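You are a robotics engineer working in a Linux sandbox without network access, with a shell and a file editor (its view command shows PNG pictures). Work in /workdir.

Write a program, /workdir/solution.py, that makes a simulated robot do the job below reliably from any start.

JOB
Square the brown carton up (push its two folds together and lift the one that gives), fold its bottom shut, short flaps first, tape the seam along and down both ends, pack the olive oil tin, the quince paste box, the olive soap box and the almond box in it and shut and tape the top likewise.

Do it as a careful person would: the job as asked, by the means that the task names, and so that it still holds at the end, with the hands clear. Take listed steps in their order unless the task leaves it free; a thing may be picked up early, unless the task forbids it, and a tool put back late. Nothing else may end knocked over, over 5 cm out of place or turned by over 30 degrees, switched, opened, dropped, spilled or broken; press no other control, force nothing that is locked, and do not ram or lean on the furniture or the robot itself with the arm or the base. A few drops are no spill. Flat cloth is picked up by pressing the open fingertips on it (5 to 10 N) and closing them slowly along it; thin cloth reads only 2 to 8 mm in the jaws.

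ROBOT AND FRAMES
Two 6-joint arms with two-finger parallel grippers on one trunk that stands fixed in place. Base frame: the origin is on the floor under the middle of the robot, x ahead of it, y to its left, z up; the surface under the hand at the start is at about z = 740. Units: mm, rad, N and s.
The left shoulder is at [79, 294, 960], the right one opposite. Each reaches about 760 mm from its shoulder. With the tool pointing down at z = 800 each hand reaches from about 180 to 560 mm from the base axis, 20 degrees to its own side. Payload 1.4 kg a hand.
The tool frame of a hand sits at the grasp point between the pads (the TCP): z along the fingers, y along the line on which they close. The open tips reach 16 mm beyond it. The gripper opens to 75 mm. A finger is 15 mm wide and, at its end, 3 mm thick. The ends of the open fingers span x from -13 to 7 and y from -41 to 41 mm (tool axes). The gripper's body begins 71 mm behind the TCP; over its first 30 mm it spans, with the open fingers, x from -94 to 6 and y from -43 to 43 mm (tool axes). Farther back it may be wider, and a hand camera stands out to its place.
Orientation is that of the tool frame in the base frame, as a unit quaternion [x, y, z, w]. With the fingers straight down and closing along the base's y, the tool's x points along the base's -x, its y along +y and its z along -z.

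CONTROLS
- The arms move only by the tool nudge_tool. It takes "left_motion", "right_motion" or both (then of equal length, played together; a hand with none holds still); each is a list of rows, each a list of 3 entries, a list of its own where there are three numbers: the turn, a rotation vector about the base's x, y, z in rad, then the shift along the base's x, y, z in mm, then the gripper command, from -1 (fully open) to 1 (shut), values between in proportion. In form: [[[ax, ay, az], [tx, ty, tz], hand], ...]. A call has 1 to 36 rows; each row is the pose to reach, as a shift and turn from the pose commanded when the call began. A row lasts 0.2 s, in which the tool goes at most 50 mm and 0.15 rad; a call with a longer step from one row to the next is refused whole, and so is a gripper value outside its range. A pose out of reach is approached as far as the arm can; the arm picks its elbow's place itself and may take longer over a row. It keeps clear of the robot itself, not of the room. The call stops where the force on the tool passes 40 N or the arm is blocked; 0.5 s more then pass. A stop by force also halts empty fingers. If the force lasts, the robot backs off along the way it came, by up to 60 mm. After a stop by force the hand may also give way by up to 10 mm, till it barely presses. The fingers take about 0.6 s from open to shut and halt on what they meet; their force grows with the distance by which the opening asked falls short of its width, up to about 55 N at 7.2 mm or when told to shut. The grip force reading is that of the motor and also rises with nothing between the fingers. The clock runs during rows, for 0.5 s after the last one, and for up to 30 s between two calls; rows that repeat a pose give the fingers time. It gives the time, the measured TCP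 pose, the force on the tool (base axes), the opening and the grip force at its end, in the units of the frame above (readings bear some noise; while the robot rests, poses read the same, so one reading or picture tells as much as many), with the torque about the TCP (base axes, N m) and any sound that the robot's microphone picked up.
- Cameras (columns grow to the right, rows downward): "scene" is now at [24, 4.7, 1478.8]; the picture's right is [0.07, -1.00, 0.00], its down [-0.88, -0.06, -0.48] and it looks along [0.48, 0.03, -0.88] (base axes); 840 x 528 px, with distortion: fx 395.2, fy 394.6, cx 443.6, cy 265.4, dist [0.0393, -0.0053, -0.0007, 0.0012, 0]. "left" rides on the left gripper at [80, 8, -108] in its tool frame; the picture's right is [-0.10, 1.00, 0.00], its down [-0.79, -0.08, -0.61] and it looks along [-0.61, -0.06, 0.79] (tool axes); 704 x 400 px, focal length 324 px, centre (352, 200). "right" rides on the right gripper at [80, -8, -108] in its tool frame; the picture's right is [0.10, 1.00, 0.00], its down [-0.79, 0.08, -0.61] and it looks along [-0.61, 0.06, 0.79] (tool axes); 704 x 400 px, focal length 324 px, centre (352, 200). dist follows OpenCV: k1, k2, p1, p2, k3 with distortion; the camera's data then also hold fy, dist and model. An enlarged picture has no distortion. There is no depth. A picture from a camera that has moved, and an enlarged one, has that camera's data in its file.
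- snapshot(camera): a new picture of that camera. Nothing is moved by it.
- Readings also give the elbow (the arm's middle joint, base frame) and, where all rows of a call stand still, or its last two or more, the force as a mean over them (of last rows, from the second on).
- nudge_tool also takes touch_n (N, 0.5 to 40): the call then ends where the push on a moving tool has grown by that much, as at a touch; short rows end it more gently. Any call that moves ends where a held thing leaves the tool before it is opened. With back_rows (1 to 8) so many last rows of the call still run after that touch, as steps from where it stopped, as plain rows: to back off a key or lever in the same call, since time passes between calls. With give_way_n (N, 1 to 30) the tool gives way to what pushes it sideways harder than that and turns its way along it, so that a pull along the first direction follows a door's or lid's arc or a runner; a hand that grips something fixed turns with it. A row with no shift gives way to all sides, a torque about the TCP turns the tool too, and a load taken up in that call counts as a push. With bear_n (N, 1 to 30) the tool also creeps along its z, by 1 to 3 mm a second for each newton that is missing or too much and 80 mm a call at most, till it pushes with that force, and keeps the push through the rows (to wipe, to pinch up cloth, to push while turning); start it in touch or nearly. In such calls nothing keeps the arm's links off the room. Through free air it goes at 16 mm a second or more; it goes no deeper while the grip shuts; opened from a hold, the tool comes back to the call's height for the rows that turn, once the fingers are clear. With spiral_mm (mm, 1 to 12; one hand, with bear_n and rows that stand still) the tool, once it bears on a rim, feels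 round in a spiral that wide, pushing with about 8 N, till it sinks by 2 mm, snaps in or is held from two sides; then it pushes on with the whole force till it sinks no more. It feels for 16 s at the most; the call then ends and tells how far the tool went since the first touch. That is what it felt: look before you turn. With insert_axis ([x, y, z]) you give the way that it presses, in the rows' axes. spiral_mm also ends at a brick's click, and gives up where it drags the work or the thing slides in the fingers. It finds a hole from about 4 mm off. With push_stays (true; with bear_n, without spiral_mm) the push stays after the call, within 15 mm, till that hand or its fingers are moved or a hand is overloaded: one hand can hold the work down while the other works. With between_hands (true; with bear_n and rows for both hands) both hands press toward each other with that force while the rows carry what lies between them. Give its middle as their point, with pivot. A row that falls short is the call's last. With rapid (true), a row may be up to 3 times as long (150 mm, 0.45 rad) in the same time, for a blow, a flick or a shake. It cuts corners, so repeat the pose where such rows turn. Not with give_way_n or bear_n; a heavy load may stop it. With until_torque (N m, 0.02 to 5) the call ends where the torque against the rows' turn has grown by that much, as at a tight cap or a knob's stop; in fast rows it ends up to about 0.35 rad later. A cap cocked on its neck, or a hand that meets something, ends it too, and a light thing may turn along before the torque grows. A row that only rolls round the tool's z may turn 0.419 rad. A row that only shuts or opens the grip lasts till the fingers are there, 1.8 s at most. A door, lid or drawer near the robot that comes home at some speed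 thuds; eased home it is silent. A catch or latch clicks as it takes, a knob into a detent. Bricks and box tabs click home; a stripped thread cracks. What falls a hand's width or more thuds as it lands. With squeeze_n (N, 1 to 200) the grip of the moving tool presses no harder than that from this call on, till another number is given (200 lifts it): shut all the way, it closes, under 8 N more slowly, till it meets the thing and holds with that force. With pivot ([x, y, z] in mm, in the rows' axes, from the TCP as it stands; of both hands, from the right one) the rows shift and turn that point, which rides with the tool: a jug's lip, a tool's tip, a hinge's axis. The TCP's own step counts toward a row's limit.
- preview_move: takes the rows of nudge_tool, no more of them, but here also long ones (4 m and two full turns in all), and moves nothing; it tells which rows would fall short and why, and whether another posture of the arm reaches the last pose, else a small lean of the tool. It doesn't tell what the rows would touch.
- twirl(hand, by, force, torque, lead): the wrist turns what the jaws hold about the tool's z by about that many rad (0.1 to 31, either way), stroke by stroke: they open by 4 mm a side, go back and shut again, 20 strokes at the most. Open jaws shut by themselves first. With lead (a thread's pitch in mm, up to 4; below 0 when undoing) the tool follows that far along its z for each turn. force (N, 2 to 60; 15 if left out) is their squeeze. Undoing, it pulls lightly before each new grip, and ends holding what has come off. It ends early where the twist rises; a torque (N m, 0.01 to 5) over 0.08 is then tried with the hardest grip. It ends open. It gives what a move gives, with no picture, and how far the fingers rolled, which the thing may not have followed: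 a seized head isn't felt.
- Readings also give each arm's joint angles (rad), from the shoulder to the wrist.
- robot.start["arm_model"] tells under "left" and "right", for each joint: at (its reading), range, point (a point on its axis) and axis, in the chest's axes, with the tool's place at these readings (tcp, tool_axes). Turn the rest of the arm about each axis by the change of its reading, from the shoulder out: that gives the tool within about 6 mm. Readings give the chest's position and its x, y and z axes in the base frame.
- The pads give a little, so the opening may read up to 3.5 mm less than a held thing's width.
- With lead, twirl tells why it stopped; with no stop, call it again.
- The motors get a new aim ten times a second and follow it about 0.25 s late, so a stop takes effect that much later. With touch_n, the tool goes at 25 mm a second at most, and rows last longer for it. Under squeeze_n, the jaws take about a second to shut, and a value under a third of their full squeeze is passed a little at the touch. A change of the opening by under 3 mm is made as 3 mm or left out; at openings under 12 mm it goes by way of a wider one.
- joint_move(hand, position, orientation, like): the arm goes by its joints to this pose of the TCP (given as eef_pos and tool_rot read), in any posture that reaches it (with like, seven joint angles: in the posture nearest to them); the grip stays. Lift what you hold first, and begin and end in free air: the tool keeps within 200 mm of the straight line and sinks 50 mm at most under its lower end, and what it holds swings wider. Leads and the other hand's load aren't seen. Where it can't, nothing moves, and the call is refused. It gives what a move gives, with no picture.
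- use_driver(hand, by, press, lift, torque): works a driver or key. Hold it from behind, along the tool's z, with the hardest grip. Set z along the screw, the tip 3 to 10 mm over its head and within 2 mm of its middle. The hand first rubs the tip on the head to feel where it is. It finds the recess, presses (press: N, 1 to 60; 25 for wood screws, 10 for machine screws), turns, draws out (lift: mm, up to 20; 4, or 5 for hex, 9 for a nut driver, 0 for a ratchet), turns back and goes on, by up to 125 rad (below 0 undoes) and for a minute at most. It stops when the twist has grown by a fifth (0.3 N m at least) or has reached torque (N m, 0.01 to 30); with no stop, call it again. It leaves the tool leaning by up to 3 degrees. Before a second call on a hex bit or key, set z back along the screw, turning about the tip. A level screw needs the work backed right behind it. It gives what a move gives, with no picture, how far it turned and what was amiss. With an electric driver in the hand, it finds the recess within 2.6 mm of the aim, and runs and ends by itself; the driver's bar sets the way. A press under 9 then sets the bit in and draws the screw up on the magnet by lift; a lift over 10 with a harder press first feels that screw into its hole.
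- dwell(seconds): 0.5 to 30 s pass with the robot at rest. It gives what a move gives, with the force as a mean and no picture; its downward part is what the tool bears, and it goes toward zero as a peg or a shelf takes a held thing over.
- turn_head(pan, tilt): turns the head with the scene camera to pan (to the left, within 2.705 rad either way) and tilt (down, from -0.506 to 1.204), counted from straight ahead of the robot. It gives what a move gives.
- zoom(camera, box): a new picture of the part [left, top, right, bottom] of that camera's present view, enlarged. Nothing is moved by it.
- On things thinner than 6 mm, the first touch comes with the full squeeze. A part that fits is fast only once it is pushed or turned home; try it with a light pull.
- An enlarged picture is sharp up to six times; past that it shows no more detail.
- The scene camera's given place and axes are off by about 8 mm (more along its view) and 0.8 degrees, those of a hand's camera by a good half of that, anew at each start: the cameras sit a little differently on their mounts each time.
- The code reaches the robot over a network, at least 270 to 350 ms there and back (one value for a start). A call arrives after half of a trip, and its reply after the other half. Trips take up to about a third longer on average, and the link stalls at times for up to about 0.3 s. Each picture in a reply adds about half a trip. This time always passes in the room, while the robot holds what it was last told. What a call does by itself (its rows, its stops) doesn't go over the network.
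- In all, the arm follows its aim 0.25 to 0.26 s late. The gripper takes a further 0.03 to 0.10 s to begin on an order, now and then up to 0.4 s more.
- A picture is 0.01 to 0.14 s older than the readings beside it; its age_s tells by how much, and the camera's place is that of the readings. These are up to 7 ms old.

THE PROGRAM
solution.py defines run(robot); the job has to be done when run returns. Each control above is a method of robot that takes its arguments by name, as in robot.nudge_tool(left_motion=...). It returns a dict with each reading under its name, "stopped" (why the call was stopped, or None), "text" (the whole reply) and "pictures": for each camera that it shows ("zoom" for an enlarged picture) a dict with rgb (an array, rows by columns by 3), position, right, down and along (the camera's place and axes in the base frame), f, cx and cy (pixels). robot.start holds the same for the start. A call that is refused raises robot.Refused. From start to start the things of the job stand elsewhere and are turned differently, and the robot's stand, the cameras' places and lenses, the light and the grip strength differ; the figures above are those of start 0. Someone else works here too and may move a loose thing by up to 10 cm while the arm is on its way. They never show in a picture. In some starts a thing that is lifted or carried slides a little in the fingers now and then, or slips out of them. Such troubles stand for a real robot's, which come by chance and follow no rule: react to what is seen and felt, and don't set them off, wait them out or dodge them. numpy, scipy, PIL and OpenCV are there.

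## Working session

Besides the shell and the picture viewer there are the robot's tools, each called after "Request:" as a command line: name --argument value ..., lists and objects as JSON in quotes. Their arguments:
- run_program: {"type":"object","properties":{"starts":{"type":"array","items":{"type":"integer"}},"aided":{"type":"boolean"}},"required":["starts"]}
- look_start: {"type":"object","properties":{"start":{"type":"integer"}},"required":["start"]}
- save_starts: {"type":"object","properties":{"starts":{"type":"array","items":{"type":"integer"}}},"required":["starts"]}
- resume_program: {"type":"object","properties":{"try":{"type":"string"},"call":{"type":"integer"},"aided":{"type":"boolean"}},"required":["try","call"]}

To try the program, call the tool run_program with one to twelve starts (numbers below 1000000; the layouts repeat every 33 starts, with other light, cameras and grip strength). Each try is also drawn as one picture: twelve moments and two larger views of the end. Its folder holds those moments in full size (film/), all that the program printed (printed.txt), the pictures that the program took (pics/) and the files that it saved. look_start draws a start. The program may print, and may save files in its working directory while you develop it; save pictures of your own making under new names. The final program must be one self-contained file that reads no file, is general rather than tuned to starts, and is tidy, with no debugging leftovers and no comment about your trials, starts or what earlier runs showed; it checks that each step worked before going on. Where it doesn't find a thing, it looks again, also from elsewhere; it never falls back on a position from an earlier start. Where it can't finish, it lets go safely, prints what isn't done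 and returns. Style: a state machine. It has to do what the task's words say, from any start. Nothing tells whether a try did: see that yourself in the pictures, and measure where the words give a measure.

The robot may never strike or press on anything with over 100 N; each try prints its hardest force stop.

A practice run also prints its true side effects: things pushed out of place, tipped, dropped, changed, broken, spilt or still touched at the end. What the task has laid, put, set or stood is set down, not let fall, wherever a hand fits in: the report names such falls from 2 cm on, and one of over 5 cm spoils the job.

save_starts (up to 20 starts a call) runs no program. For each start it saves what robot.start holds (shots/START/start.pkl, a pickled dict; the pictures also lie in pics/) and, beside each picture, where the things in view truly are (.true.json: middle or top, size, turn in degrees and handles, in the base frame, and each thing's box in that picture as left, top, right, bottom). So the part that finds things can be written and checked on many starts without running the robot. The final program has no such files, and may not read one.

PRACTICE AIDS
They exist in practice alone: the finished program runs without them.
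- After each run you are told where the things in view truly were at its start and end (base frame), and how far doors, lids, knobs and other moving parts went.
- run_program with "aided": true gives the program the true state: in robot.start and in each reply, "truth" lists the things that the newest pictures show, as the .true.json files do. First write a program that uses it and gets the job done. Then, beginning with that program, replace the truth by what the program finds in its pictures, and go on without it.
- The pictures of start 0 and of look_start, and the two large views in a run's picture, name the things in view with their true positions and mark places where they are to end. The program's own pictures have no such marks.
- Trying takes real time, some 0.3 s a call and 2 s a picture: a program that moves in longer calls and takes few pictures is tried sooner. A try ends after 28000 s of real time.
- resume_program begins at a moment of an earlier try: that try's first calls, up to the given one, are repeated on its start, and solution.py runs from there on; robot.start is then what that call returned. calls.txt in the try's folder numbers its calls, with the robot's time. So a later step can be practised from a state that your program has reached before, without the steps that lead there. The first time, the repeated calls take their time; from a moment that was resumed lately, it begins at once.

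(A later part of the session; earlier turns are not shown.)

Request:
resume_program --try "130_start50" --call 124 --aided true

```text
start 50: the program ran to its end; ended at 416 s after 68 calls; force stops 0; side effects: none; picture: runs/144_start50/film.png
truly, at the start (base frame, mm): brown carton middle [403.0, -172.0, 742.0], turned -74.0 degrees; olive oil tin middle [617.0, 110.0, 759.0], turned 156.0 degrees; brown carton inside top [360.0, -184.0, 818.0], turned -74.0 degrees; quince paste box middle [430.0, 83.0, 756.0], turned 163.0 degrees; olive soap box middle [545.0, -17.0, 755.0], turned 139.0 degrees; almond box middle [625.0, -142.0, 759.0], turned 114.0 degrees; brown carton back bottom flap middle [358.0, -340.0, 751.0], turned to 0.0 degrees (shut 90.0, open 0.0); brown carton back wall middle [443.0, -316.0, 751.0], turned to 178.0 degrees (shut 90.0, open 0.0); brown carton front bottom flap middle [317.0, -196.0, 742.0], turned to 0.0 degrees (shut 90.0, open 0.0); brown carton left bottom flap middle [311.0, -161.0, 748.0], turned to 0.0 degrees (shut 90.0, open 0.0); brown carton back top flap middle [529.0, -292.0, 751.0], turned to 0.0 degrees (shut 90.0, open 0.0); brown carton left wall middle [393.0, -138.0, 748.0], turned to 2.0 degrees (shut 90.0, open 0.0); brown carton front top flap middle [488.0, -148.0, 742.0], turned to 0.0 degrees (shut 90.0, open 0.0); brown carton left top flap middle [475.0, -115.0, 748.0], turned to 0.0 degrees (shut 90.0, open 0.0); spindle block middle [450.0, 738.0, 755.0], turned -90.0 degrees
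truly, at the end (base frame, mm): brown carton middle [405.0, -70.0, 866.0], turned -86.0 degrees; olive oil tin middle [559.0, 291.0, 759.0], turned 158.0 degrees; quince paste box middle [333.0, 313.0, 756.0], turned -91.0 degrees; olive soap box middle [432.0, 296.0, 755.0], turned 171.0 degrees; almond box middle [690.0, 248.0, 759.0], turned 148.0 degrees; spindle block middle [450.0, 738.0, 755.0], turned -90.0 degrees; steel press disc middle [610.0, 746.0, 806.0], turned 0.0 degrees
truly, parts that move: brown carton back bottom flap turns from 90 (shut) to 0 (open) degrees: 0 at the start, -3 to 81.7 on the way, 47.7 at the end; brown carton back wall turns from 90 (shut) to 0 (open) degrees: 178 at the start, 45 to 178 on the way, 92.6 at the end; brown carton front bottom flap turns from 90 (shut) to 0 (open) degrees: 0 at the start, -2.8 to 90.5 on the way, 50.5 at the end; brown carton left bottom flap turns from 90 (shut) to 0 (open) degrees: 0 at the start, -0.1 to 162.7 on the way, 95.5 at the end; brown carton back top flap turns from 90 (shut) to 0 (open) degrees: 0 at the start, 0 to 3.4 on the way, 1.4 at the end; brown carton left wall turns from 90 (shut) to 0 (open) degrees: 2 at the start, 2 to 135 on the way, 87.4 at the end; brown carton front top flap turns from 90 (shut) to 0 (open) degrees: 0 at the start, -0.9 to 4.8 on the way, -0.7 at the end; brown carton left top flap turns from 90 (shut) to 0 (open) degrees: 0 at the start, 0 to 0 on the way, 0 at the end
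```

```bash
cd /workdir; ./ft 144 80 's/[lrbf]tf=-*[0-9]* //g; s/lag\[[^]]*\] //g'
```

```text
== 144_start50
[124 t0] fold_short
 F 125 [480 -72 7] L [-88 603 75] F[2 1 1] R [-259 -457 79] F[2 -1 1]
 carton [480 -72 7] err [1 -2 -1.4] g0.88 
 F 128 [480 -72 7] bbf=-2 fbf=-2 lbf=34 rbf=35 L [3 146 53] F[-3 0 -1] R [-3 -151 54] F[2 -1 1]
 F 131 [480 -72 7] bbf=-2 fbf=-2 lbf=34 rbf=35 L [3 90 52] F[-4 2 -2] R [-3 -94 49] F[-5 1 -2]
 F 133 [480 -72 7] bbf=-2 fbf=-2 lbf=43 rbf=44 L [-3 68 42] F[-3 3 -0] R [-9 -70 40] F[-2 -2 -1]
 left 39 [47 62] -4 0.0
 right 39 [50 62] -4 0.0
 F 135 [480 -72 7] bbf=-2 fbf=-2 lbf=52 rbf=53 L [-3 63 35] F[-3 3 1] R [-9 -64 33] F[-2 -1 3]
 left 52 [55 61] -8 0.0
 right 52 [58 62] -8 0.0
 F 137 [480 -72 7] bbf=-2 fbf=-2 lbf=60 rbf=61 L [-2 60 28] F[-2 1 2] R [-8 -61 25] F[-3 -1 4]
 left 65 [62 59] -10 0.0
 right 65 [66 60] -10 0.0
 F 139 [482 -72 7] bbf=-2 fbf=-2 lbf=65 rbf=67 L [-1 59 23] F[-4 3 5] R [-7 -62 18] F[-3 0 4]
 left 78 [66 57] -11 1.3
 right 78 [71 56] -10 0.0
 F 141 [482 -72 7] bbf=-2 fbf=-2 lbf=65 rbf=67 L [-1 59 23] F[-2 2 7] R [-7 -63 18] F[-2 0 4]
 left 78 [67 57] -12 2.6
 right 78 [71 55] -9 0.0
 F 143 [482 -72 7] bbf=-2 fbf=-2 lbf=69 rbf=68 L [-1 59 19] F[1 0 7] R [-7 -62 16] F[-4 1 5]
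 left 78 [70 56] -12 2.6
 right 78 [73 55] -9 0.0
 F 145 [481 -66 6] bbf=-2 fbf=-2 lbf=163 rbf=158 L [-5 94 -36] F[-3 -5 2] R [-1 -100 -31] F[-3 5 3]
 F 147 [481 -65 6] bbf=-2 fbf=-2 lbf=105 rbf=106 L [0 100 68] F[-5 1 -4] R [-2 -119 66] F[4 1 -0]
[148 t347] fold_long
 F 149 [481 -65 6] L [-101 593 79] F[2 1 1] R [-253 -470 79] F[2 -2 1]
 carton [481 -65 6] err [0.2 -2.3 -1.5] g0.93 
 F 152 [481 -65 6] bbf=-2 fbf=-2 lbf=105 rbf=106 L [81 147 37] F[-1 1 0] g50.5 R [-21 -63 52] F[-0 -1 1]
 F 155 [481 -65 6] bbf=-2 fbf=-2 lbf=105 rbf=106 L [75 82 37] F[-2 0 -0] g50.5 R [-22 -64 25] F[-0 0 1]
 F 157 [481 -63 5] bbf=0 fbf=-1 lbf=97 rbf=97 L [76 81 38] F[-1 1 0] g2.7 R [-21 -66 25] F[-0 -1 1]
 F 159 [481 -63 5] bbf=0 fbf=-1 lbf=96 rbf=102 L [77 81 35] F[3 0 9] g2.7 R [-22 -66 -10] F[1 -1 2]
 F 161 [483 -65 4] bbf=82 fbf=-1 lbf=101 rbf=102 L [40 83 5] F[-1 2 11] g2.7 R [-22 -65 -10] F[0 0 1]
 F 163 [483 -65 4] bbf=82 fbf=-1 lbf=102 rbf=92 L [40 83 5] F[-0 2 12] g2.7 R [-110 48 54] F[-1 -4 -0]
 F 165 [482 -65 4] bbf=82 fbf=9 lbf=102 rbf=92 L [38 81 4] F[3 2 10] g2.7 R [-63 48 65] F[-4 -3 -0]
 F 167 [481 -65 4] bbf=82 fbf=17 lbf=102 rbf=92 L [37 80 3] F[4 2 10] g2.7 R [-52 47 63] F[-7 -0 -0]
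 right 18 [25 68] -9 0.0
 F 169 [480 -65 4] bbf=82 fbf=25 lbf=103 rbf=92 L [38 80 4] F[5 3 11] g2.7 R [-43 48 59] F[-5 0 3]
 right 28 [33 68] -15 0.0
 F 171 [479 -65 4] bbf=82 fbf=32 lbf=104 rbf=92 L [39 80 4] F[5 2 12] g2.7 R [-35 48 53] F[-4 -2 5]
 right 40 [40 66] -15 0.0
 F 173 [480 -65 4] bbf=82 fbf=39 lbf=104 rbf=92 L [39 80 4] F[1 4 12] g2.7 R [-33 49 45] F[-4 -1 5]
 right 52 [48 63] -15 0.0
 F 175 [481 -65 4] bbf=72 fbf=48 lbf=96 L [40 81 10] F[1 2 6] g2.7 R [-32 50 35] F[-1 1 7]
 right 64 [56 56] -15 0.0
 F 177 [482 -65 4] bbf=58 fbf=54 lbf=96 rbf=92 L [45 81 19] F[-0 2 5] g2.7 R [-34 51 26] F[-2 -1 8]
 right 76 [63 50] -12 1.3
 F 179 [482 -65 4] bbf=58 fbf=62 lbf=96 L [45 81 19] F[-0 2 4] g2.7 R [-32 51 20] F[-2 -0 8]
 right 76 [70 50] -8 1.3
 F 181 [482 -65 4] bbf=57 fbf=82 lbf=96 L [47 82 19] F[-4 2 5] g2.7 R [-30 51 6] F[2 -0 8]
 right 88 [87 48] -4 1.3
 F 183 [482 -65 4] bbf=57 fbf=90 lbf=96 rbf=92 L [47 82 19] F[-2 2 4] g2.7 R [-30 50 -1] F[-0 -1 10]
 F 185 [484 -65 4] bbf=48 fbf=50 lbf=96 rbf=92 L [50 82 26] F[0 0 1] g2.7 R [-85 47 74] F[1 2 -0]
 F 187 [482 -65 4] bbf=48 fbf=50 lbf=96 rbf=92 L [52 83 23] F[0 -1 -1] g29.7 R [-83 47 74] F[1 0 -0]
 F 189 [482 -65 4] bbf=48 fbf=50 lbf=96 rbf=92 L [55 144 20] F[4 -2 -2] g29.7 R [-82 47 74] F[1 0 -0]
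[190 t409] take_gun
 [481.5 -64.6 4 ] 
Done.
```

```bash
cd /workdir; ls; wc -l src/*.py; cat mk dv lg; cat src/g_job.py
```

```text
__pycache__
cm
dev
dv
ft
lg
m.png
m1.png
m2.png
mk
mk.sh
montage.py
pics
pm
runs
sh
shots
solution.py
src
src_bak16
start0
tl
zc
zs
   352 src/a_base.py
    60 src/b_pic.py
   359 src/c_find.py
    90 src/d_eyes.py
   162 src/e_plan.py
   743 src/f_moves.py
   453 src/g_job.py
    11 src/x_cal.py
   102 src/z_dev.py
  2332 total
#!/bin/bash
# usage: mk parts...   builds solution.py from src
cd /workdir
( for f in "$@"; do cat src/$f.py; done ) > solution.py
python3 -m py_compile solution.py
#!/bin/bash
# dv [stop state] [run call [state]]: builds the practice program
cd /workdir; r=""; [ -n "$2" ] && r=$(ls -d /workdir/runs/$2* | head -1)
cat src/{a_base,b_pic,c_find,d_eyes,e_plan,f_moves,g_job,z_dev}.py > solution.py
echo "STOP='$1'; RESUME=('$r',${3:-0},'$4'); FIX=${FIX:-1}; TROUBLES=${TR:-1}" >> solution.py; python3 -m py_compile solution.py
#!/bin/bash
# lg run [lines] : condensed log
for d in /workdir/runs/$1*; do echo "== $(basename $d)"; python3 - $d/log.txt ${2:-200} "${3:-}" <<'P'
import sys,re
out=[];prev=None
for l in open(sys.argv[1]):
    l=l.rstrip()
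    if re.search(r'heard: rip(, rip)*$',l) or '^^^' in l or not l.strip(): continue
    if l.startswith('  T ') or l.startswith('    gun') and 'BAD' not in l: continue
    if l.startswith('    gun') and 'BAD' not in l or 'roller err' in l: continue
    l=re.sub(r'out of reach, approached as far as the arm can: row \d+ \(','OOR(',l); l=re.sub(r'\(hand on something outside\).*|\(the readings.*| and [\d.]+ rad\)|\(1 is at the shoulder\)','',l)
    if 'BAD' not in l: l=re.sub(r'err \[.*?\] |t90|\b(r|l|b)w=\d+','',l)
    l=re.sub(r'\s+',' ',l).replace('[ ','[').replace('. ',' ').replace('.]',']').replace('carton [','[')
    k=re.sub(r'[\d.]+','',l)
    if k==prev and 'OOR' in l: continue
    prev=k
    if re.match(r'\w+: ',l): l='!! '+l[:60]
    if l.startswith('[') : out.append(re.sub(r' t\d+\]',']',l))
    elif out: out[-1]+=' |'+l[:150]
if sys.argv[3]: out=[o for o in out if re.search(sys.argv[3],o)]
print('\n'.join(o[:330] for o in out[-int(sys.argv[2]):]))
P
done


# ---------------------------------------------------------------------------------------------- the job

class End(NamedTuple):
    """An end of the carton while it is up, and how the carton is handled then."""
    name: str
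    hinge: float
    short_limits: dict
    folding: Place
    taping: Place


BOTTOM = End('bottom', 916.5, {'left': 152, 'right': 152}, Place(470, -80, 6), Place(430, -72, 53))
TOP = End('top', 843.0, {'left': 152, 'right': 108}, Place(474, -80, 4), Place(452, -72, 52))
TUMBLING = Place(460, -40, 10)
FLAPS_UP, SHORT_BENT = (0, 0, 0, 0), (0, 0, 30, 30)
SHORT_IN, LONG_IN, TAPED = (0, 0, 90, 90), (47, 47, 90, 90), (90, 90, 90, 90)


class Job:
    """The state machine. Each state looks, checks what was done before, acts, and names the next state."""

    VISITS = {'clear': 20, 'fetch': 9, 'pack': 30, 'stow': 12, 'take_gun': 16, 'turn_over': 8}

    def __init__(self, robot):
        self.arms, self.eyes = Arms(robot), Eyes(robot)
        self.gun = TapeGun(self.arms)
        self.corner = self.work = self.parking = self.gun_place = self.gun_home = self.carton = self.doubted = None
        self.card, self.goods, self.shape, self.tries = [], {}, [FLAT], {}
        self.end, self.flaps, self.opening, self.far, self.strips = BOTTOM, FLAPS_UP, 0.0, 780.0, 0
        self.whole = self.sealed = False
        self.packed = []

    def run(self):
        state, visits = 'survey', Counter()
        while state != 'done':
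            visits[state, self.end.name] += 1
            if visits[state, self.end.name] > self.VISITS.get(state, 6):
                return self.give_up(state)
            try:
                state = self.step(state)
            except Trouble as trouble:
                print(f'{state}: {trouble}')
                self.let_go()
        print('Done.')

    def step(self, state):
        return getattr(self, state)()

    def give_up(self, state):
        with suppress(Trouble):
            self.put_gun_back()
        self.let_go()
        left = [f'taping the {end.name}' for end in (BOTTOM, TOP)[self.end is TOP:] if not (end is self.end and self.sealed)]
        left += [f'packing the {good.name}' for good in GOODS if good not in self.packed]
        print(f'Stopped in the state "{state}". Not done: {", ".join(left) or "putting the tape gun back"}.')

    # ---- moving about

    def height(self, points):
        """How high a hand must keep at these points on its way."""
        heights = np.full(len(points), TABLE + 65)
        if self.carton:
            corners, local = np.concatenate(self.shape), self.carton.local(points)
            over = np.all((local > corners.min(0) - 25) & (local < corners.max(0) + 25), axis=1, where=(True, True, False))
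            heights[over] = max(corners[:, 2].max() + 25, TABLE + 65)
        return heights

    def go(self, goals, **options):
        self.arms.travel(goals, self.height, **options)

    def rest(self):
        """Takes the hands out of the view. With the tape gun, the right one waits beyond the carton's right end."""
        poses = dict(REST)
        if self.gun.held():
            poses['right'] = self.gun.over(Top(self.end.taping, self.end.hinge), -185, 65, 86)
        goals = {hand: pose for hand, pose in poses.items() if norm(self.arms.told[hand].p - pose.p) > 1}
        if goals:
            self.go(goals, turn=29 if self.gun.held() else 41)
        for hand in goals:
            self.arms.anchor(hand)

    def let_go(self):
        """Takes the load off, opens the fingers and draws the hands back. The tape gun stays in the hand."""
        arms = self.arms
        slack = {hand: arms.pose(hand).opened(min(arms.gap(hand) + 25, OPEN)) for hand in SIDE}
        if self.gun.held():
            slack['right'] = slack['right'].opened(SHUT)
        with suppress(Trouble):
            arms.move(slack, hold=3, squeeze_n=200)
            arms.move({hand: pose.moved(45 * Z - 30 * pose.R[:, 2]) for hand, pose in slack.items()}, speed=80)
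        with suppress(Trouble):
            self.rest()

    def approach(self, goals, solids, **options):
        """Takes the hands to a thing that was just seen. Tells whether it is still there."""
        before = self.eyes.last
        self.go(goals, **options)
        corners = np.concatenate(solids)
        confirmed = np.shape(self.doubted) == corners.shape and np.abs(self.doubted - corners).max() < 6
        moved = self.eyes.again().bared(before, solids) > 6 and not confirmed
        self.doubted = corners if moved else None
        return not moved

    # ---- looking

    def solids(self, but=None):
        things = {good: placed(place, [good.solid()]) for good, place in self.goods.items()}
        things['card'] = self.card
        if self.carton:
            things['carton'] = placed(self.carton, self.shape)
        if self.gun_place:
            things['gun'] = self.gun.solids() if self.gun.held() else gun_solids(self.gun_place)
        return [solid for thing, solids in things.items() if thing != but for solid in solids]

    def hidden(self, view, but=None):
        """Where in a view a thing can't be: on another one, or off the table. Its rim counts half for the goods."""
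        near, left = self.corner
        if but in GOODS:
            zones = [block((near - out, left - 1350, TABLE), (830, left + out, TABLE + 5 * out)) for out in (0, 10)]
        else:
            zones = [block((near - 90, left - 1350, TABLE), (near + 600, left + 45, TABLE + 50))]
        table = np.mean([view.mask([zone]) for zone in zones], 0)
        return np.maximum(1 - table, view.mask(self.solids(but), 3 * view.mm(zones[0][0])))

    def search(self, name, finder, least, around=None):
        """Runs a finder on a close view round some solids, then on whole views with the head turned about."""
        views = [lambda: self.eyes.close_up(np.concatenate(around), 50)] if around else []
        for look in views + [lambda pan=pan: self.eyes.view(pan) for pan in (0.0, -0.45, 0.45)]:
            grade, *found = finder(look())
            if grade > least:
                return found
        raise Trouble(f'the {name} is not to be seen')

    def see_flat(self):
        self.carton, = self.search('flat carton', lambda view: find_flat(view, self.hidden(view, 'carton')), 0.7,
                                   self.carton and placed(self.carton, [FLAT]))

    def see_gun(self):
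        self.gun_place, = self.search('tape gun', lambda view: find_gun(view, self.hidden(view, 'gun')), 0.4,
                                      self.gun_place and gun_solids(self.gun_place))

    def spot_good(self, good, view):
        """Looks for a good where it was last, then everywhere, lying flat or on its edge."""
        hidden, found = self.hidden(view, good), []
        for seeds, shape in product(([self.goods[good].xy] if good in self.goods else [], None), (good, good.on_edge())):
            found.append(find_good(view, shape, hidden, seeds))
            if found[-1][0] > (0.62 if seeds else 0.75):
                break
        return max(found, key=lambda result: result[0])

    def see_good(self, good, view=None):
        grade, place = self.spot_good(good, view) if view else (0, None)
        if grade < 0.55:
            last = good in self.goods and placed(self.goods[good], [good.solid()])
            place, = self.search(good.name, lambda view: self.spot_good(good, view), 0.5, last)
        self.goods[good] = place

    def see_goods(self, goods):
        view = self.eyes.view()
        for good in sorted(goods, key=(ALMOND, TIN, QUINCE, SOAP).index):
            self.see_good(good, view)

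    def fit(self, view, shape, values=(), steps=()):
        starts = [(self.carton.x + x, self.carton.y + y, self.carton.yaw + yaw, *values)
                  for x in range(-100, 101, 50) for y in range(-100, 101, 50) for yaw in (-30, 0, 30)]
        return fit_carton(view, self.hidden(view, 'carton'), shape, starts, steps)

    def see_carton(self, shape, values=(), steps=()):
        """Finds the opened carton by the outline that shape(*values) gives it."""
        self.rest()
        self.carton, values = self.search('carton', lambda view: self.fit(view, shape, values, steps), 0.6,
                                          placed(self.carton, shape(*values)))
        self.shape = shape(*values)
        return values

    def see_standing(self):
        self.see_carton(lambda: standing(self.end.hinge, self.flaps))
        return Top(self.carton, self.end.hinge)

    def see_long_flaps(self):
        angle, = self.see_carton(lambda angle: standing(self.end.hinge, (angle, angle, 90, 90)), [70], [12])
        self.flaps = TAPED if angle > 72 else LONG_IN

    def on_its_side(self, otherwise):
        """Finds the carton, and tells whether its outline is that of one on its side or the other."""
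        def finder(view):
            return max((*self.fit(view, lambda: shape)[:2], shape is ON_SIDE) for shape in (ON_SIDE, otherwise))

        self.rest()
        self.carton, lying = self.search('carton', finder, 0.6, placed(self.carton, ON_SIDE + otherwise))
        self.shape = ON_SIDE if lying else otherwise
        return lying

    def see_roller(self):
        roller, G = self.gun.felt()
        grade, place = find_roller(self.eyes.close_up(np.concatenate(self.gun.solids()), 60), roller, G)
        return place if grade > 0.6 else None

    # ---- steps that several states share

    def shift_good(self, shift):
        good, goal, carried = shift
        self.see_good(good)
        start = self.goods[good]
        if carried:
            if self.take_good(good):
                put_down(self.arms, good, goal)
                self.goods[good] = goal
        else:
            spot, gap = drag_spot(good, start)
            track = [start.toward(goal, share).at(*spot, TABLE + good.height) for share in np.linspace(0, 1, 7)]
            if self.approach({'left': drag_pose('left', track[0] + 70 * Z, gap)}, placed(start, [good.solid()])):
                drag(self.arms, {'left': track}, 8, gap)
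                self.goods[good] = goal

    def take_good(self, good):
        place = self.goods[good]
        there = self.approach({'left': grasp_pose(place, TABLE + good.height + 65).opened(OPEN)}, placed(place, [good.solid()]))
        if there:
            take(self.arms, good, place)
        return there

    def count_in(self, good):
        del self.goods[good]
        self.packed.append(good)

    def put_gun_back(self):
        if self.gun.held():
            self.gun.unbend()
            berth = self.gun.berth(self.gun_home)
            self.go({'right': self.gun.lying(berth, 100)}, turn=29)
            self.gun.lay(berth, self.gun_home)

    def brought(self, goal, mm=16, degrees=7):
        """Tells whether the standing carton is at a place, and moves it there if it is not."""
        tries = self.tries.get(goal, 0)
        if self.carton.near(goal, mm + 3 * tries, degrees + tries):
            return True
        self.tries[goal] = tries + 1
        if self.end is TOP and self.carton.near(goal, 35, 12):
            goal = self.carton.toward(goal, 1.6)
        body, top, clamp = placed(self.carton, self.shape[:1]), Top(self.carton, self.end.hinge), Clamp(self.arms, 0, 885, 8.5)
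        if self.end is TOP and self.approach({'left': top.towing(self.flaps[1], 36, back=65)}, body):
            tow(self.arms, top, self.flaps[1], goal)
            self.carton = goal
        if self.end is BOTTOM and self.approach(clamp.hover(self.carton), body):
            clamp.slide(self.carton, goal)
            self.carton = goal
        return False

    # ---- the states

    def survey(self):
        self.rest()
        self.eyes.calibrate()
        view = self.eyes.view()
        self.corner = find_table(view)
        self.see_flat()
        self.card = find_card(view, view.mask(self.solids('card')))
        self.far = min([780] + [corners[:, 0].min() - 6 for corners in self.card])
        self.see_gun()
        self.gun_home = self.gun_place
        self.see_goods(GOODS)
        gun_side = np.concatenate(gun_solids(self.gun_place))[:, 1].max()
        self.work = Place(min(508, self.far - 128), max(np.clip(self.corner[1] - 440, -105, -60), gun_side + 285), 0)
        self.parking = Parking(self.corner, self.work, flat_patch(self.carton), [])
        return 'clear'

    def clear(self):
        """Puts the goods aside."""
        self.rest()
        self.see_goods(self.goods)
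        shift = self.parking.next_shift(self.goods)
        if shift is None:
            return 'fetch'
        self.shift_good(shift)
        return 'clear'

    def fetch(self):
        """Slides the flat carton between the hands."""
        self.rest()
        self.see_flat()
        start, goal = self.carton, self.work.shifted(0, -75)
        if start.near(goal, 18, 6):
            return 'square'
        route = flat_route(start, goal, self.far, np.concatenate(gun_solids(self.gun_place))[:, 1].max() + 15)
        across = rot_z(-(start.yaw + route[-1].yaw) / 2)[:2, 1] * 95
        spots = {hand: across * side for hand, side in SIDE.items()}
        if left_reach(start.shifted(*spots['left'])) > 690:
            spots, route = {'right': (0, 0)}, [place._replace(yaw=start.yaw) for place in route[:5]]
        tracks = {hand: [place.at(*spot, TABLE + 10) for place in [start] + route] for hand, spot in spots.items()}
        if self.approach({hand: drag_pose(hand, track[0] + 70 * Z) for hand, track in tracks.items()}, placed(start, [FLAT])):
            drag(self.arms, tracks, 7)
            self.carton = route[-1]
        return 'fetch'

    def square(self):
        wall = self.carton.shifted(0, 0 if self.opening else 75)
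        squaring = Squaring(self.arms, wall, self.opening)
        if not self.approach(squaring.hover(), placed(self.carton, self.shape)):
            return 'stand' if self.opening else 'fetch'
        squaring.run()
        self.carton, self.shape = wall.shifted(0, 15), sleeve(80)
        return 'stand'

    def stand(self):
        self.opening, = self.see_carton(sleeve, [80], [8])
        if self.opening < 12:
            self.carton, self.shape, self.opening = self.carton.shifted(0, -75), [FLAT], 0.0
            return 'fetch'
        if self.opening < 75:
            return 'square'
        if self.approach({hand: end_flap_pose(hand, self.carton, self.opening, 55, 125) for hand in SIDE},
                         placed(self.carton, self.shape)):
            stand_up(self.arms, self.carton, self.opening, BOTTOM.folding)
            self.carton, self.shape = BOTTOM.folding, standing(BOTTOM.hinge, FLAPS_UP)
            return 'start_short'
        return 'stand'

    def start_short(self):
        top = self.see_standing()
        if self.approach({hand: top.fork(hand, 0, off=20, up=40) for hand in SIDE}, placed(self.carton, self.shape[:1])):
            start_short(self.arms, top)
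            self.flaps = SHORT_BENT
            return 'fold_short'
        return 'start_short'

    def fold_short(self):
        top = self.see_standing()
        if (self.end is BOTTOM or self.brought(self.end.folding)) and self.approach(
                {hand: short_fold(self.arms, top, hand).pose(0, off=30) for hand in SIDE}, placed(self.carton, self.shape[:1])):
            fold_short(self.arms, top, max(self.flaps[2] - 5, 0), self.end.short_limits)
            self.flaps = SHORT_IN
            return 'fold_long'
        return 'fold_short'

    def fold_long(self):
        top = self.see_standing()
        if self.approach({'left': top.pinch(0, 50, back=65), 'right': top.prod(-62, 45)}, placed(self.carton, self.shape[:1])):
            fold_long(self.arms, top)
            self.flaps = LONG_IN
            return 'take_gun'
        return 'fold_long'

    def take_gun(self):
        if self.gun.held():
            return 'lay_gun' if self.sealed else 'tape'
        self.see_standing()
        if self.sealed or (self.end is TOP and self.flaps == TAPED) or self.brought(self.end.taping, 20, 8):
            self.see_gun()
            if self.approach({'right': self.gun.over_handle(self.gun_place)}, gun_solids(self.gun_place)[:1]):
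                self.gun.take(self.gun_place)
        return 'take_gun'

    def tape(self):
        self.rest()
        if not self.gun.held() or (roller := self.see_roller()) is None:
            return 'lay_gun'
        self.gun.correct(roller)
        eye = self.eyes.last.eye
        self.see_long_flaps()
        if not self.carton.near(self.end.taping, 45, 13):
            return 'lay_gun'
        top = Top(self.carton, self.end.hinge)
        if not self.approach({'left': top.astride(100, 0, gap=OPEN)}, placed(self.carton, self.shape[:1])):
            return 'tape'
        self.strips += 1
        self.whole = Taping(self.gun, top, eye, min(5.3 + 0.7 * self.strips, 7.5)).run()
        return 'check_tape'

    def check_tape(self):
        self.see_long_flaps()
        holds = self.flaps == TAPED and tape_holds(self.eyes.last, self.carton, self.end.hinge)
        self.sealed = holds and (self.whole or self.strips >= 4)
        return 'lay_gun' if self.sealed else 'tape'

    def lay_gun(self):
        self.put_gun_back()
        self.rest()
        self.see_gun()
        if not (self.sealed and self.gun_place.shifted(*GUN_CENTRE).near(self.gun_home.shifted(*GUN_CENTRE), 40, 25)):
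            return 'take_gun'
        return 'turn_over' if self.end is BOTTOM else 'done'

    def turn_over(self):
        if self.on_its_side(standing(BOTTOM.hinge, TAPED)):
            return 'turn_upright'
        clamp, goal = Clamp(self.arms, -50, 860, 12), TUMBLING.shifted(-40, 0)
        if self.brought(TUMBLING, 30, 12) and self.approach(clamp.hover(self.carton), placed(self.carton, self.shape[:1])):
            clamp.tumble(self.carton, goal.shifted(47, 0), 950, 870)
            self.carton, self.shape = goal, ON_SIDE
        return 'turn_over'

    def turn_upright(self):
        clamp, goal, upright_shape = Clamp(self.arms, -35, 803, 11), Place(440, -10, 4), standing(TOP.hinge, FLAPS_UP)
        if self.on_its_side(upright_shape):
            if self.approach(clamp.hover(self.carton), placed(self.carton, self.shape)):
                clamp.tumble(self.carton, goal.shifted(20, 0), 878, 830)
                self.carton, self.shape = goal, upright_shape
            return 'turn_upright'
        self.end, self.flaps, self.strips, self.sealed = TOP, FLAPS_UP, 0, False
        patch = Patch(*PACKING, HALF_WIDE, HALF_LONG + 5)
        self.parking = Parking(self.corner, None, patch, [patch])
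        return 'pack'

    def pack(self):
        self.see_standing()
        if not self.goods:
            return 'fold_short'
        if self.brought(PACKING, 14, 6):
            self.see_goods(self.goods)
            if shift := self.parking.next_shift(self.goods):
                self.shift_good(shift)
            else:
                self.see_good(next_good(self.goods))
                if self.take_good(next_good(self.goods)):
                    return 'stow'
        return 'pack'

    def stow(self):
        good = next_good(self.goods)
        stowing = Stowing(self.arms, good, self.carton)
        try:
            stowing.bring_in()
            stowing.set_down()
        except Trouble as trouble:
            print(f'stow: {trouble}')
            with suppress(Trouble):
                stowing.back_out()
                check_held(self.arms, good)
                put_down(self.arms, good, self.goods[good])
            self.let_go()
            return 'look_for_good'
        self.count_in(good)
        return 'pack'

    def look_for_good(self):
        """A good left the hand on its way. The carton's near row is out of sight: it is there unless it lies outside."""
        good = next_good(self.goods)
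        self.see_standing()
        for pan in (0.0, 0.45):
            grade, place = self.spot_good(good, self.eyes.view(pan))
            if grade > 0.55 and self.parking.rim(good, place) > 0 and place.x < self.far - 25:
                self.goods[good] = place
                return 'pack'
        self.count_in(good)
        return 'pack'


def run(robot):
    Job(robot).run()
```

```bash
cd /workdir; ./mk a_base b_pic c_find d_eyes e_plan f_moves g_job; wc -l solution.py; head -30 solution.py; cp -r src src_bak17
```

```text
2219 solution.py
"""Squares up the brown carton, tapes its bottom, packs the four goods and tapes its top.

Lengths are in mm, forces in N and angles in degrees, all in the robot's base frame unless said otherwise.
"""
import re
from collections import Counter
from contextlib import suppress
from itertools import product
from typing import NamedTuple

import cv2
import numpy as np
from scipy import ndimage
from scipy.optimize import least_squares
from scipy.spatial.transform import Rotation

# ---------------------------------------------------------------------------------------------- geometry

TABLE = 740.0
X, Y, Z = np.eye(3)
SIDE = {'left': 1.0, 'right': -1.0}
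ramp = np.interp


class Trouble(Exception):
    """A step did not go as planned."""


def vec(*values):
    return np.array(values, float)
```

Request:
run_program --starts '[60,61]'

```text
start 60: the program ran to its end; ended at 470 s after 212 calls; force stops 0; side effects: none; picture: runs/145_start60/film.png
truly, at the start (base frame, mm): brown carton middle [500.0, -175.0, 742.0], turned -90.0 degrees; olive oil tin middle [359.0, 3.0, 759.0], turned -100.0 degrees; brown carton inside top [455.0, -175.0, 818.0], turned -90.0 degrees; quince paste box middle [402.0, 192.0, 756.0], turned -66.0 degrees; olive soap box middle [584.0, -6.0, 755.0], turned 63.0 degrees; almond box middle [535.0, 148.0, 759.0], turned 9.0 degrees; brown carton front bottom flap middle [411.0, -175.0, 742.0], turned to 0.0 degrees (shut 90.0, open 0.0); brown carton left bottom flap middle [415.0, -140.0, 748.0], turned to 0.0 degrees (shut 90.0, open 0.0); brown carton back bottom flap middle [411.0, -325.0, 751.0], turned to 0.0 degrees (shut 90.0, open 0.0); brown carton left wall middle [500.0, -140.0, 748.0], turned to 2.0 degrees (shut 90.0, open 0.0); brown carton back wall middle [500.0, -325.0, 751.0], turned to 178.0 degrees (shut 90.0, open 0.0); brown carton left top flap middle [585.0, -140.0, 748.0], turned to 0.0 degrees (shut 90.0, open 0.0); brown carton front top flap middle [589.0, -175.0, 742.0], turned to 0.0 degrees (shut 90.0, open 0.0); brown carton back top flap middle [589.0, -325.0, 751.0], turned to 0.0 degrees (shut 90.0, open 0.0); spindle block middle [450.0, 788.0, 755.0], turned -90.0 degrees; steel press disc middle [610.0, 796.0, 806.0], turned 0.0 degrees
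truly, at the end (base frame, mm): brown carton middle [421.0, -74.0, 866.0], turned -79.0 degrees; olive oil tin middle [366.0, 342.0, 759.0], turned 88.0 degrees; quince paste box middle [340.0, 222.0, 756.0], turned -1.0 degrees; olive soap box middle [552.0, 330.0, 755.0], turned 96.0 degrees; almond box middle [458.0, 289.0, 759.0], turned -92.0 degrees; green tape gun middle [524.0, -586.0, 769.0], turned 10.0 degrees; spindle block middle [450.0, 788.0, 755.0], turned -90.0 degrees
truly, parts that move: brown carton front bottom flap turns from 90 (shut) to 0 (open) degrees: 0 at the start, -12.7 to 67.5 on the way, 37.1 at the end; brown carton left bottom flap turns from 90 (shut) to 0 (open) degrees: 0 at the start, -1.9 to 161.4 on the way, 95.1 at the end; brown carton back bottom flap turns from 90 (shut) to 0 (open) degrees: 0 at the start, -12.6 to 80.8 on the way, 47.1 at the end; brown carton left wall turns from 90 (shut) to 0 (open) degrees: 2 at the start, 2 to 135 on the way, 90.2 at the end; brown carton back wall turns from 90 (shut) to 0 (open) degrees: 178 at the start, 45 to 178 on the way, 89.8 at the end; brown carton left top flap turns from 90 (shut) to 0 (open) degrees: 0 at the start, 0 to 1.2 on the way, 0.9 at the end; brown carton front top flap turns from 90 (shut) to 0 (open) degrees: 0 at the start, -5.1 to 7.7 on the way, 0.4 at the end; brown carton back top flap turns from 90 (shut) to 0 (open) degrees: 0 at the start, -0.2 to 3.3 on the way, 1.3 at the end
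fold_long: stopped in row 3 (right hand): the arm was blocked; the commanded pose is now the measured one
fold_long: the carton is not to be seen
fold_long: the carton is not to be seen
fold_long: the carton is not to be seen
fold_long: the carton is not to be seen
fold_long: the carton is not to be seen
Stopped in the state "fold_long". Not done: taping the bottom, taping the top, packing the olive oil tin, packing the quince paste box, packing the olive soap box, packing the almond box.

start 61: the program ran to its end; ended at 1150 s after 472 calls; force stops 0; side effects: none; picture: runs/145_start61/film.png
truly, at the start (base frame, mm): brown carton middle [455.0, -191.0, 742.0], turned -92.0 degrees; olive oil tin middle [428.0, 60.0, 759.0], turned -171.0 degrees; brown carton inside top [411.0, -189.0, 818.0], turned -92.0 degrees; quince paste box middle [437.0, 215.0, 756.0], turned -68.0 degrees; olive soap box middle [676.0, -3.0, 755.0], turned -121.0 degrees; almond box middle [568.0, 41.0, 759.0], turned 115.0 degrees; brown carton front bottom flap middle [367.0, -188.0, 742.0], turned to 0.0 degrees (shut 90.0, open 0.0); brown carton left bottom flap middle [372.0, -153.0, 748.0], turned to 0.0 degrees (shut 90.0, open 0.0); brown carton back bottom flap middle [362.0, -338.0, 751.0], turned to 0.0 degrees (shut 90.0, open 0.0); brown carton left wall middle [457.0, -155.0, 748.0], turned to 2.0 degrees (shut 90.0, open 0.0); brown carton back wall middle [451.0, -340.0, 751.0], turned to 178.0 degrees (shut 90.0, open 0.0); brown carton left top flap middle [541.0, -158.0, 748.0], turned to 0.0 degrees (shut 90.0, open 0.0); brown carton front top flap middle [544.0, -193.0, 742.0], turned to 0.0 degrees (shut 90.0, open 0.0); brown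 carton back top flap middle [540.0, -343.0, 751.0], turned to 0.0 degrees (shut 90.0, open 0.0); green tape gun middle [512.0, -564.0, 769.0], turned 4.0 degrees
truly, at the end (base frame, mm): brown carton middle [494.0, -22.0, 792.0], turned -41.0 degrees; olive oil tin middle [430.0, -122.0, 766.0], turned 141.0 degrees; brown carton inside top [444.0, -80.0, 748.0], turned -41.0 degrees; quince paste box middle [486.0, -67.0, 762.0], turned -42.0 degrees; olive soap box middle [438.0, -127.0, 800.0], turned 140.0 degrees; almond box middle [492.0, -62.0, 797.0], turned 138.0 degrees; green tape gun middle [513.0, -551.0, 769.0], turned 18.0 degrees; spindle block middle [450.0, 788.0, 755.0], turned -90.0 degrees
truly, parts that move: brown carton front bottom flap turns from 90 (shut) to 0 (open) degrees: 0 at the start, -2.1 to 90.5 on the way, 90 at the end; brown carton left bottom flap turns from 90 (shut) to 0 (open) degrees: 0 at the start, -1.6 to 162.9 on the way, 89.7 at the end; brown carton back bottom flap turns from 90 (shut) to 0 (open) degrees: 0 at the start, -2.8 to 90.5 on the way, 90 at the end; brown carton left wall turns from 90 (shut) to 0 (open) degrees: 2 at the start, 2 to 135 on the way, 87.5 at the end; brown carton back wall turns from 90 (shut) to 0 (open) degrees: 178 at the start, 45 to 178 on the way, 92.5 at the end; brown carton left top flap turns from 90 (shut) to 0 (open) degrees: 0 at the start, 0 to 162.1 on the way, 94.2 at the end; brown carton front top flap turns from 90 (shut) to 0 (open) degrees: 0 at the start, -1.5 to 90.4 on the way, 90.3 at the end; brown carton back top flap turns from 90 (shut) to 0 (open) degrees: 0 at the start, -1.5 to 90.3 on the way, 90.2 at the end
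Done.
```

```bash
cd /workdir; cat runs/145_start60/printed.txt | tail; tail -25 runs/145_start60/calls.txt | cut -c1-260
```

```text
fold_long: stopped in row 3 (right hand): the arm was blocked; the commanded pose is now the measured one
fold_long: the carton is not to be seen
fold_long: the carton is not to be seen
fold_long: the carton is not to be seen
fold_long: the carton is not to be seen
fold_long: the carton is not to be seen
Stopped in the state "fold_long". Not done: taping the bottom, taping the top, packing the olive oil tin, packing the quince paste box, packing the olive soap box, packing the almond box.
188 432.4 s turn_head
189 433.0 s snapshot
190 433.5 s zoom
191 434.3 s snapshot
192 436.2 s turn_head
193 436.6 s snapshot
194 438.9 s turn_head
195 439.5 s snapshot
196 441.5 s nudge_tool
197 443.4 s nudge_tool
198 446.9 s nudge_tool
199 448.6 s turn_head
200 448.9 s snapshot
201 449.5 s zoom
202 450.2 s snapshot
203 452.3 s turn_head
204 452.7 s snapshot
205 455.1 s turn_head
206 455.4 s snapshot
207 457.5 s nudge_tool
208 459.4 s nudge_tool
209 462.9 s nudge_tool
210 464.7 s nudge_tool
211 466.6 s nudge_tool
212 470.1 s nudge_tool
```

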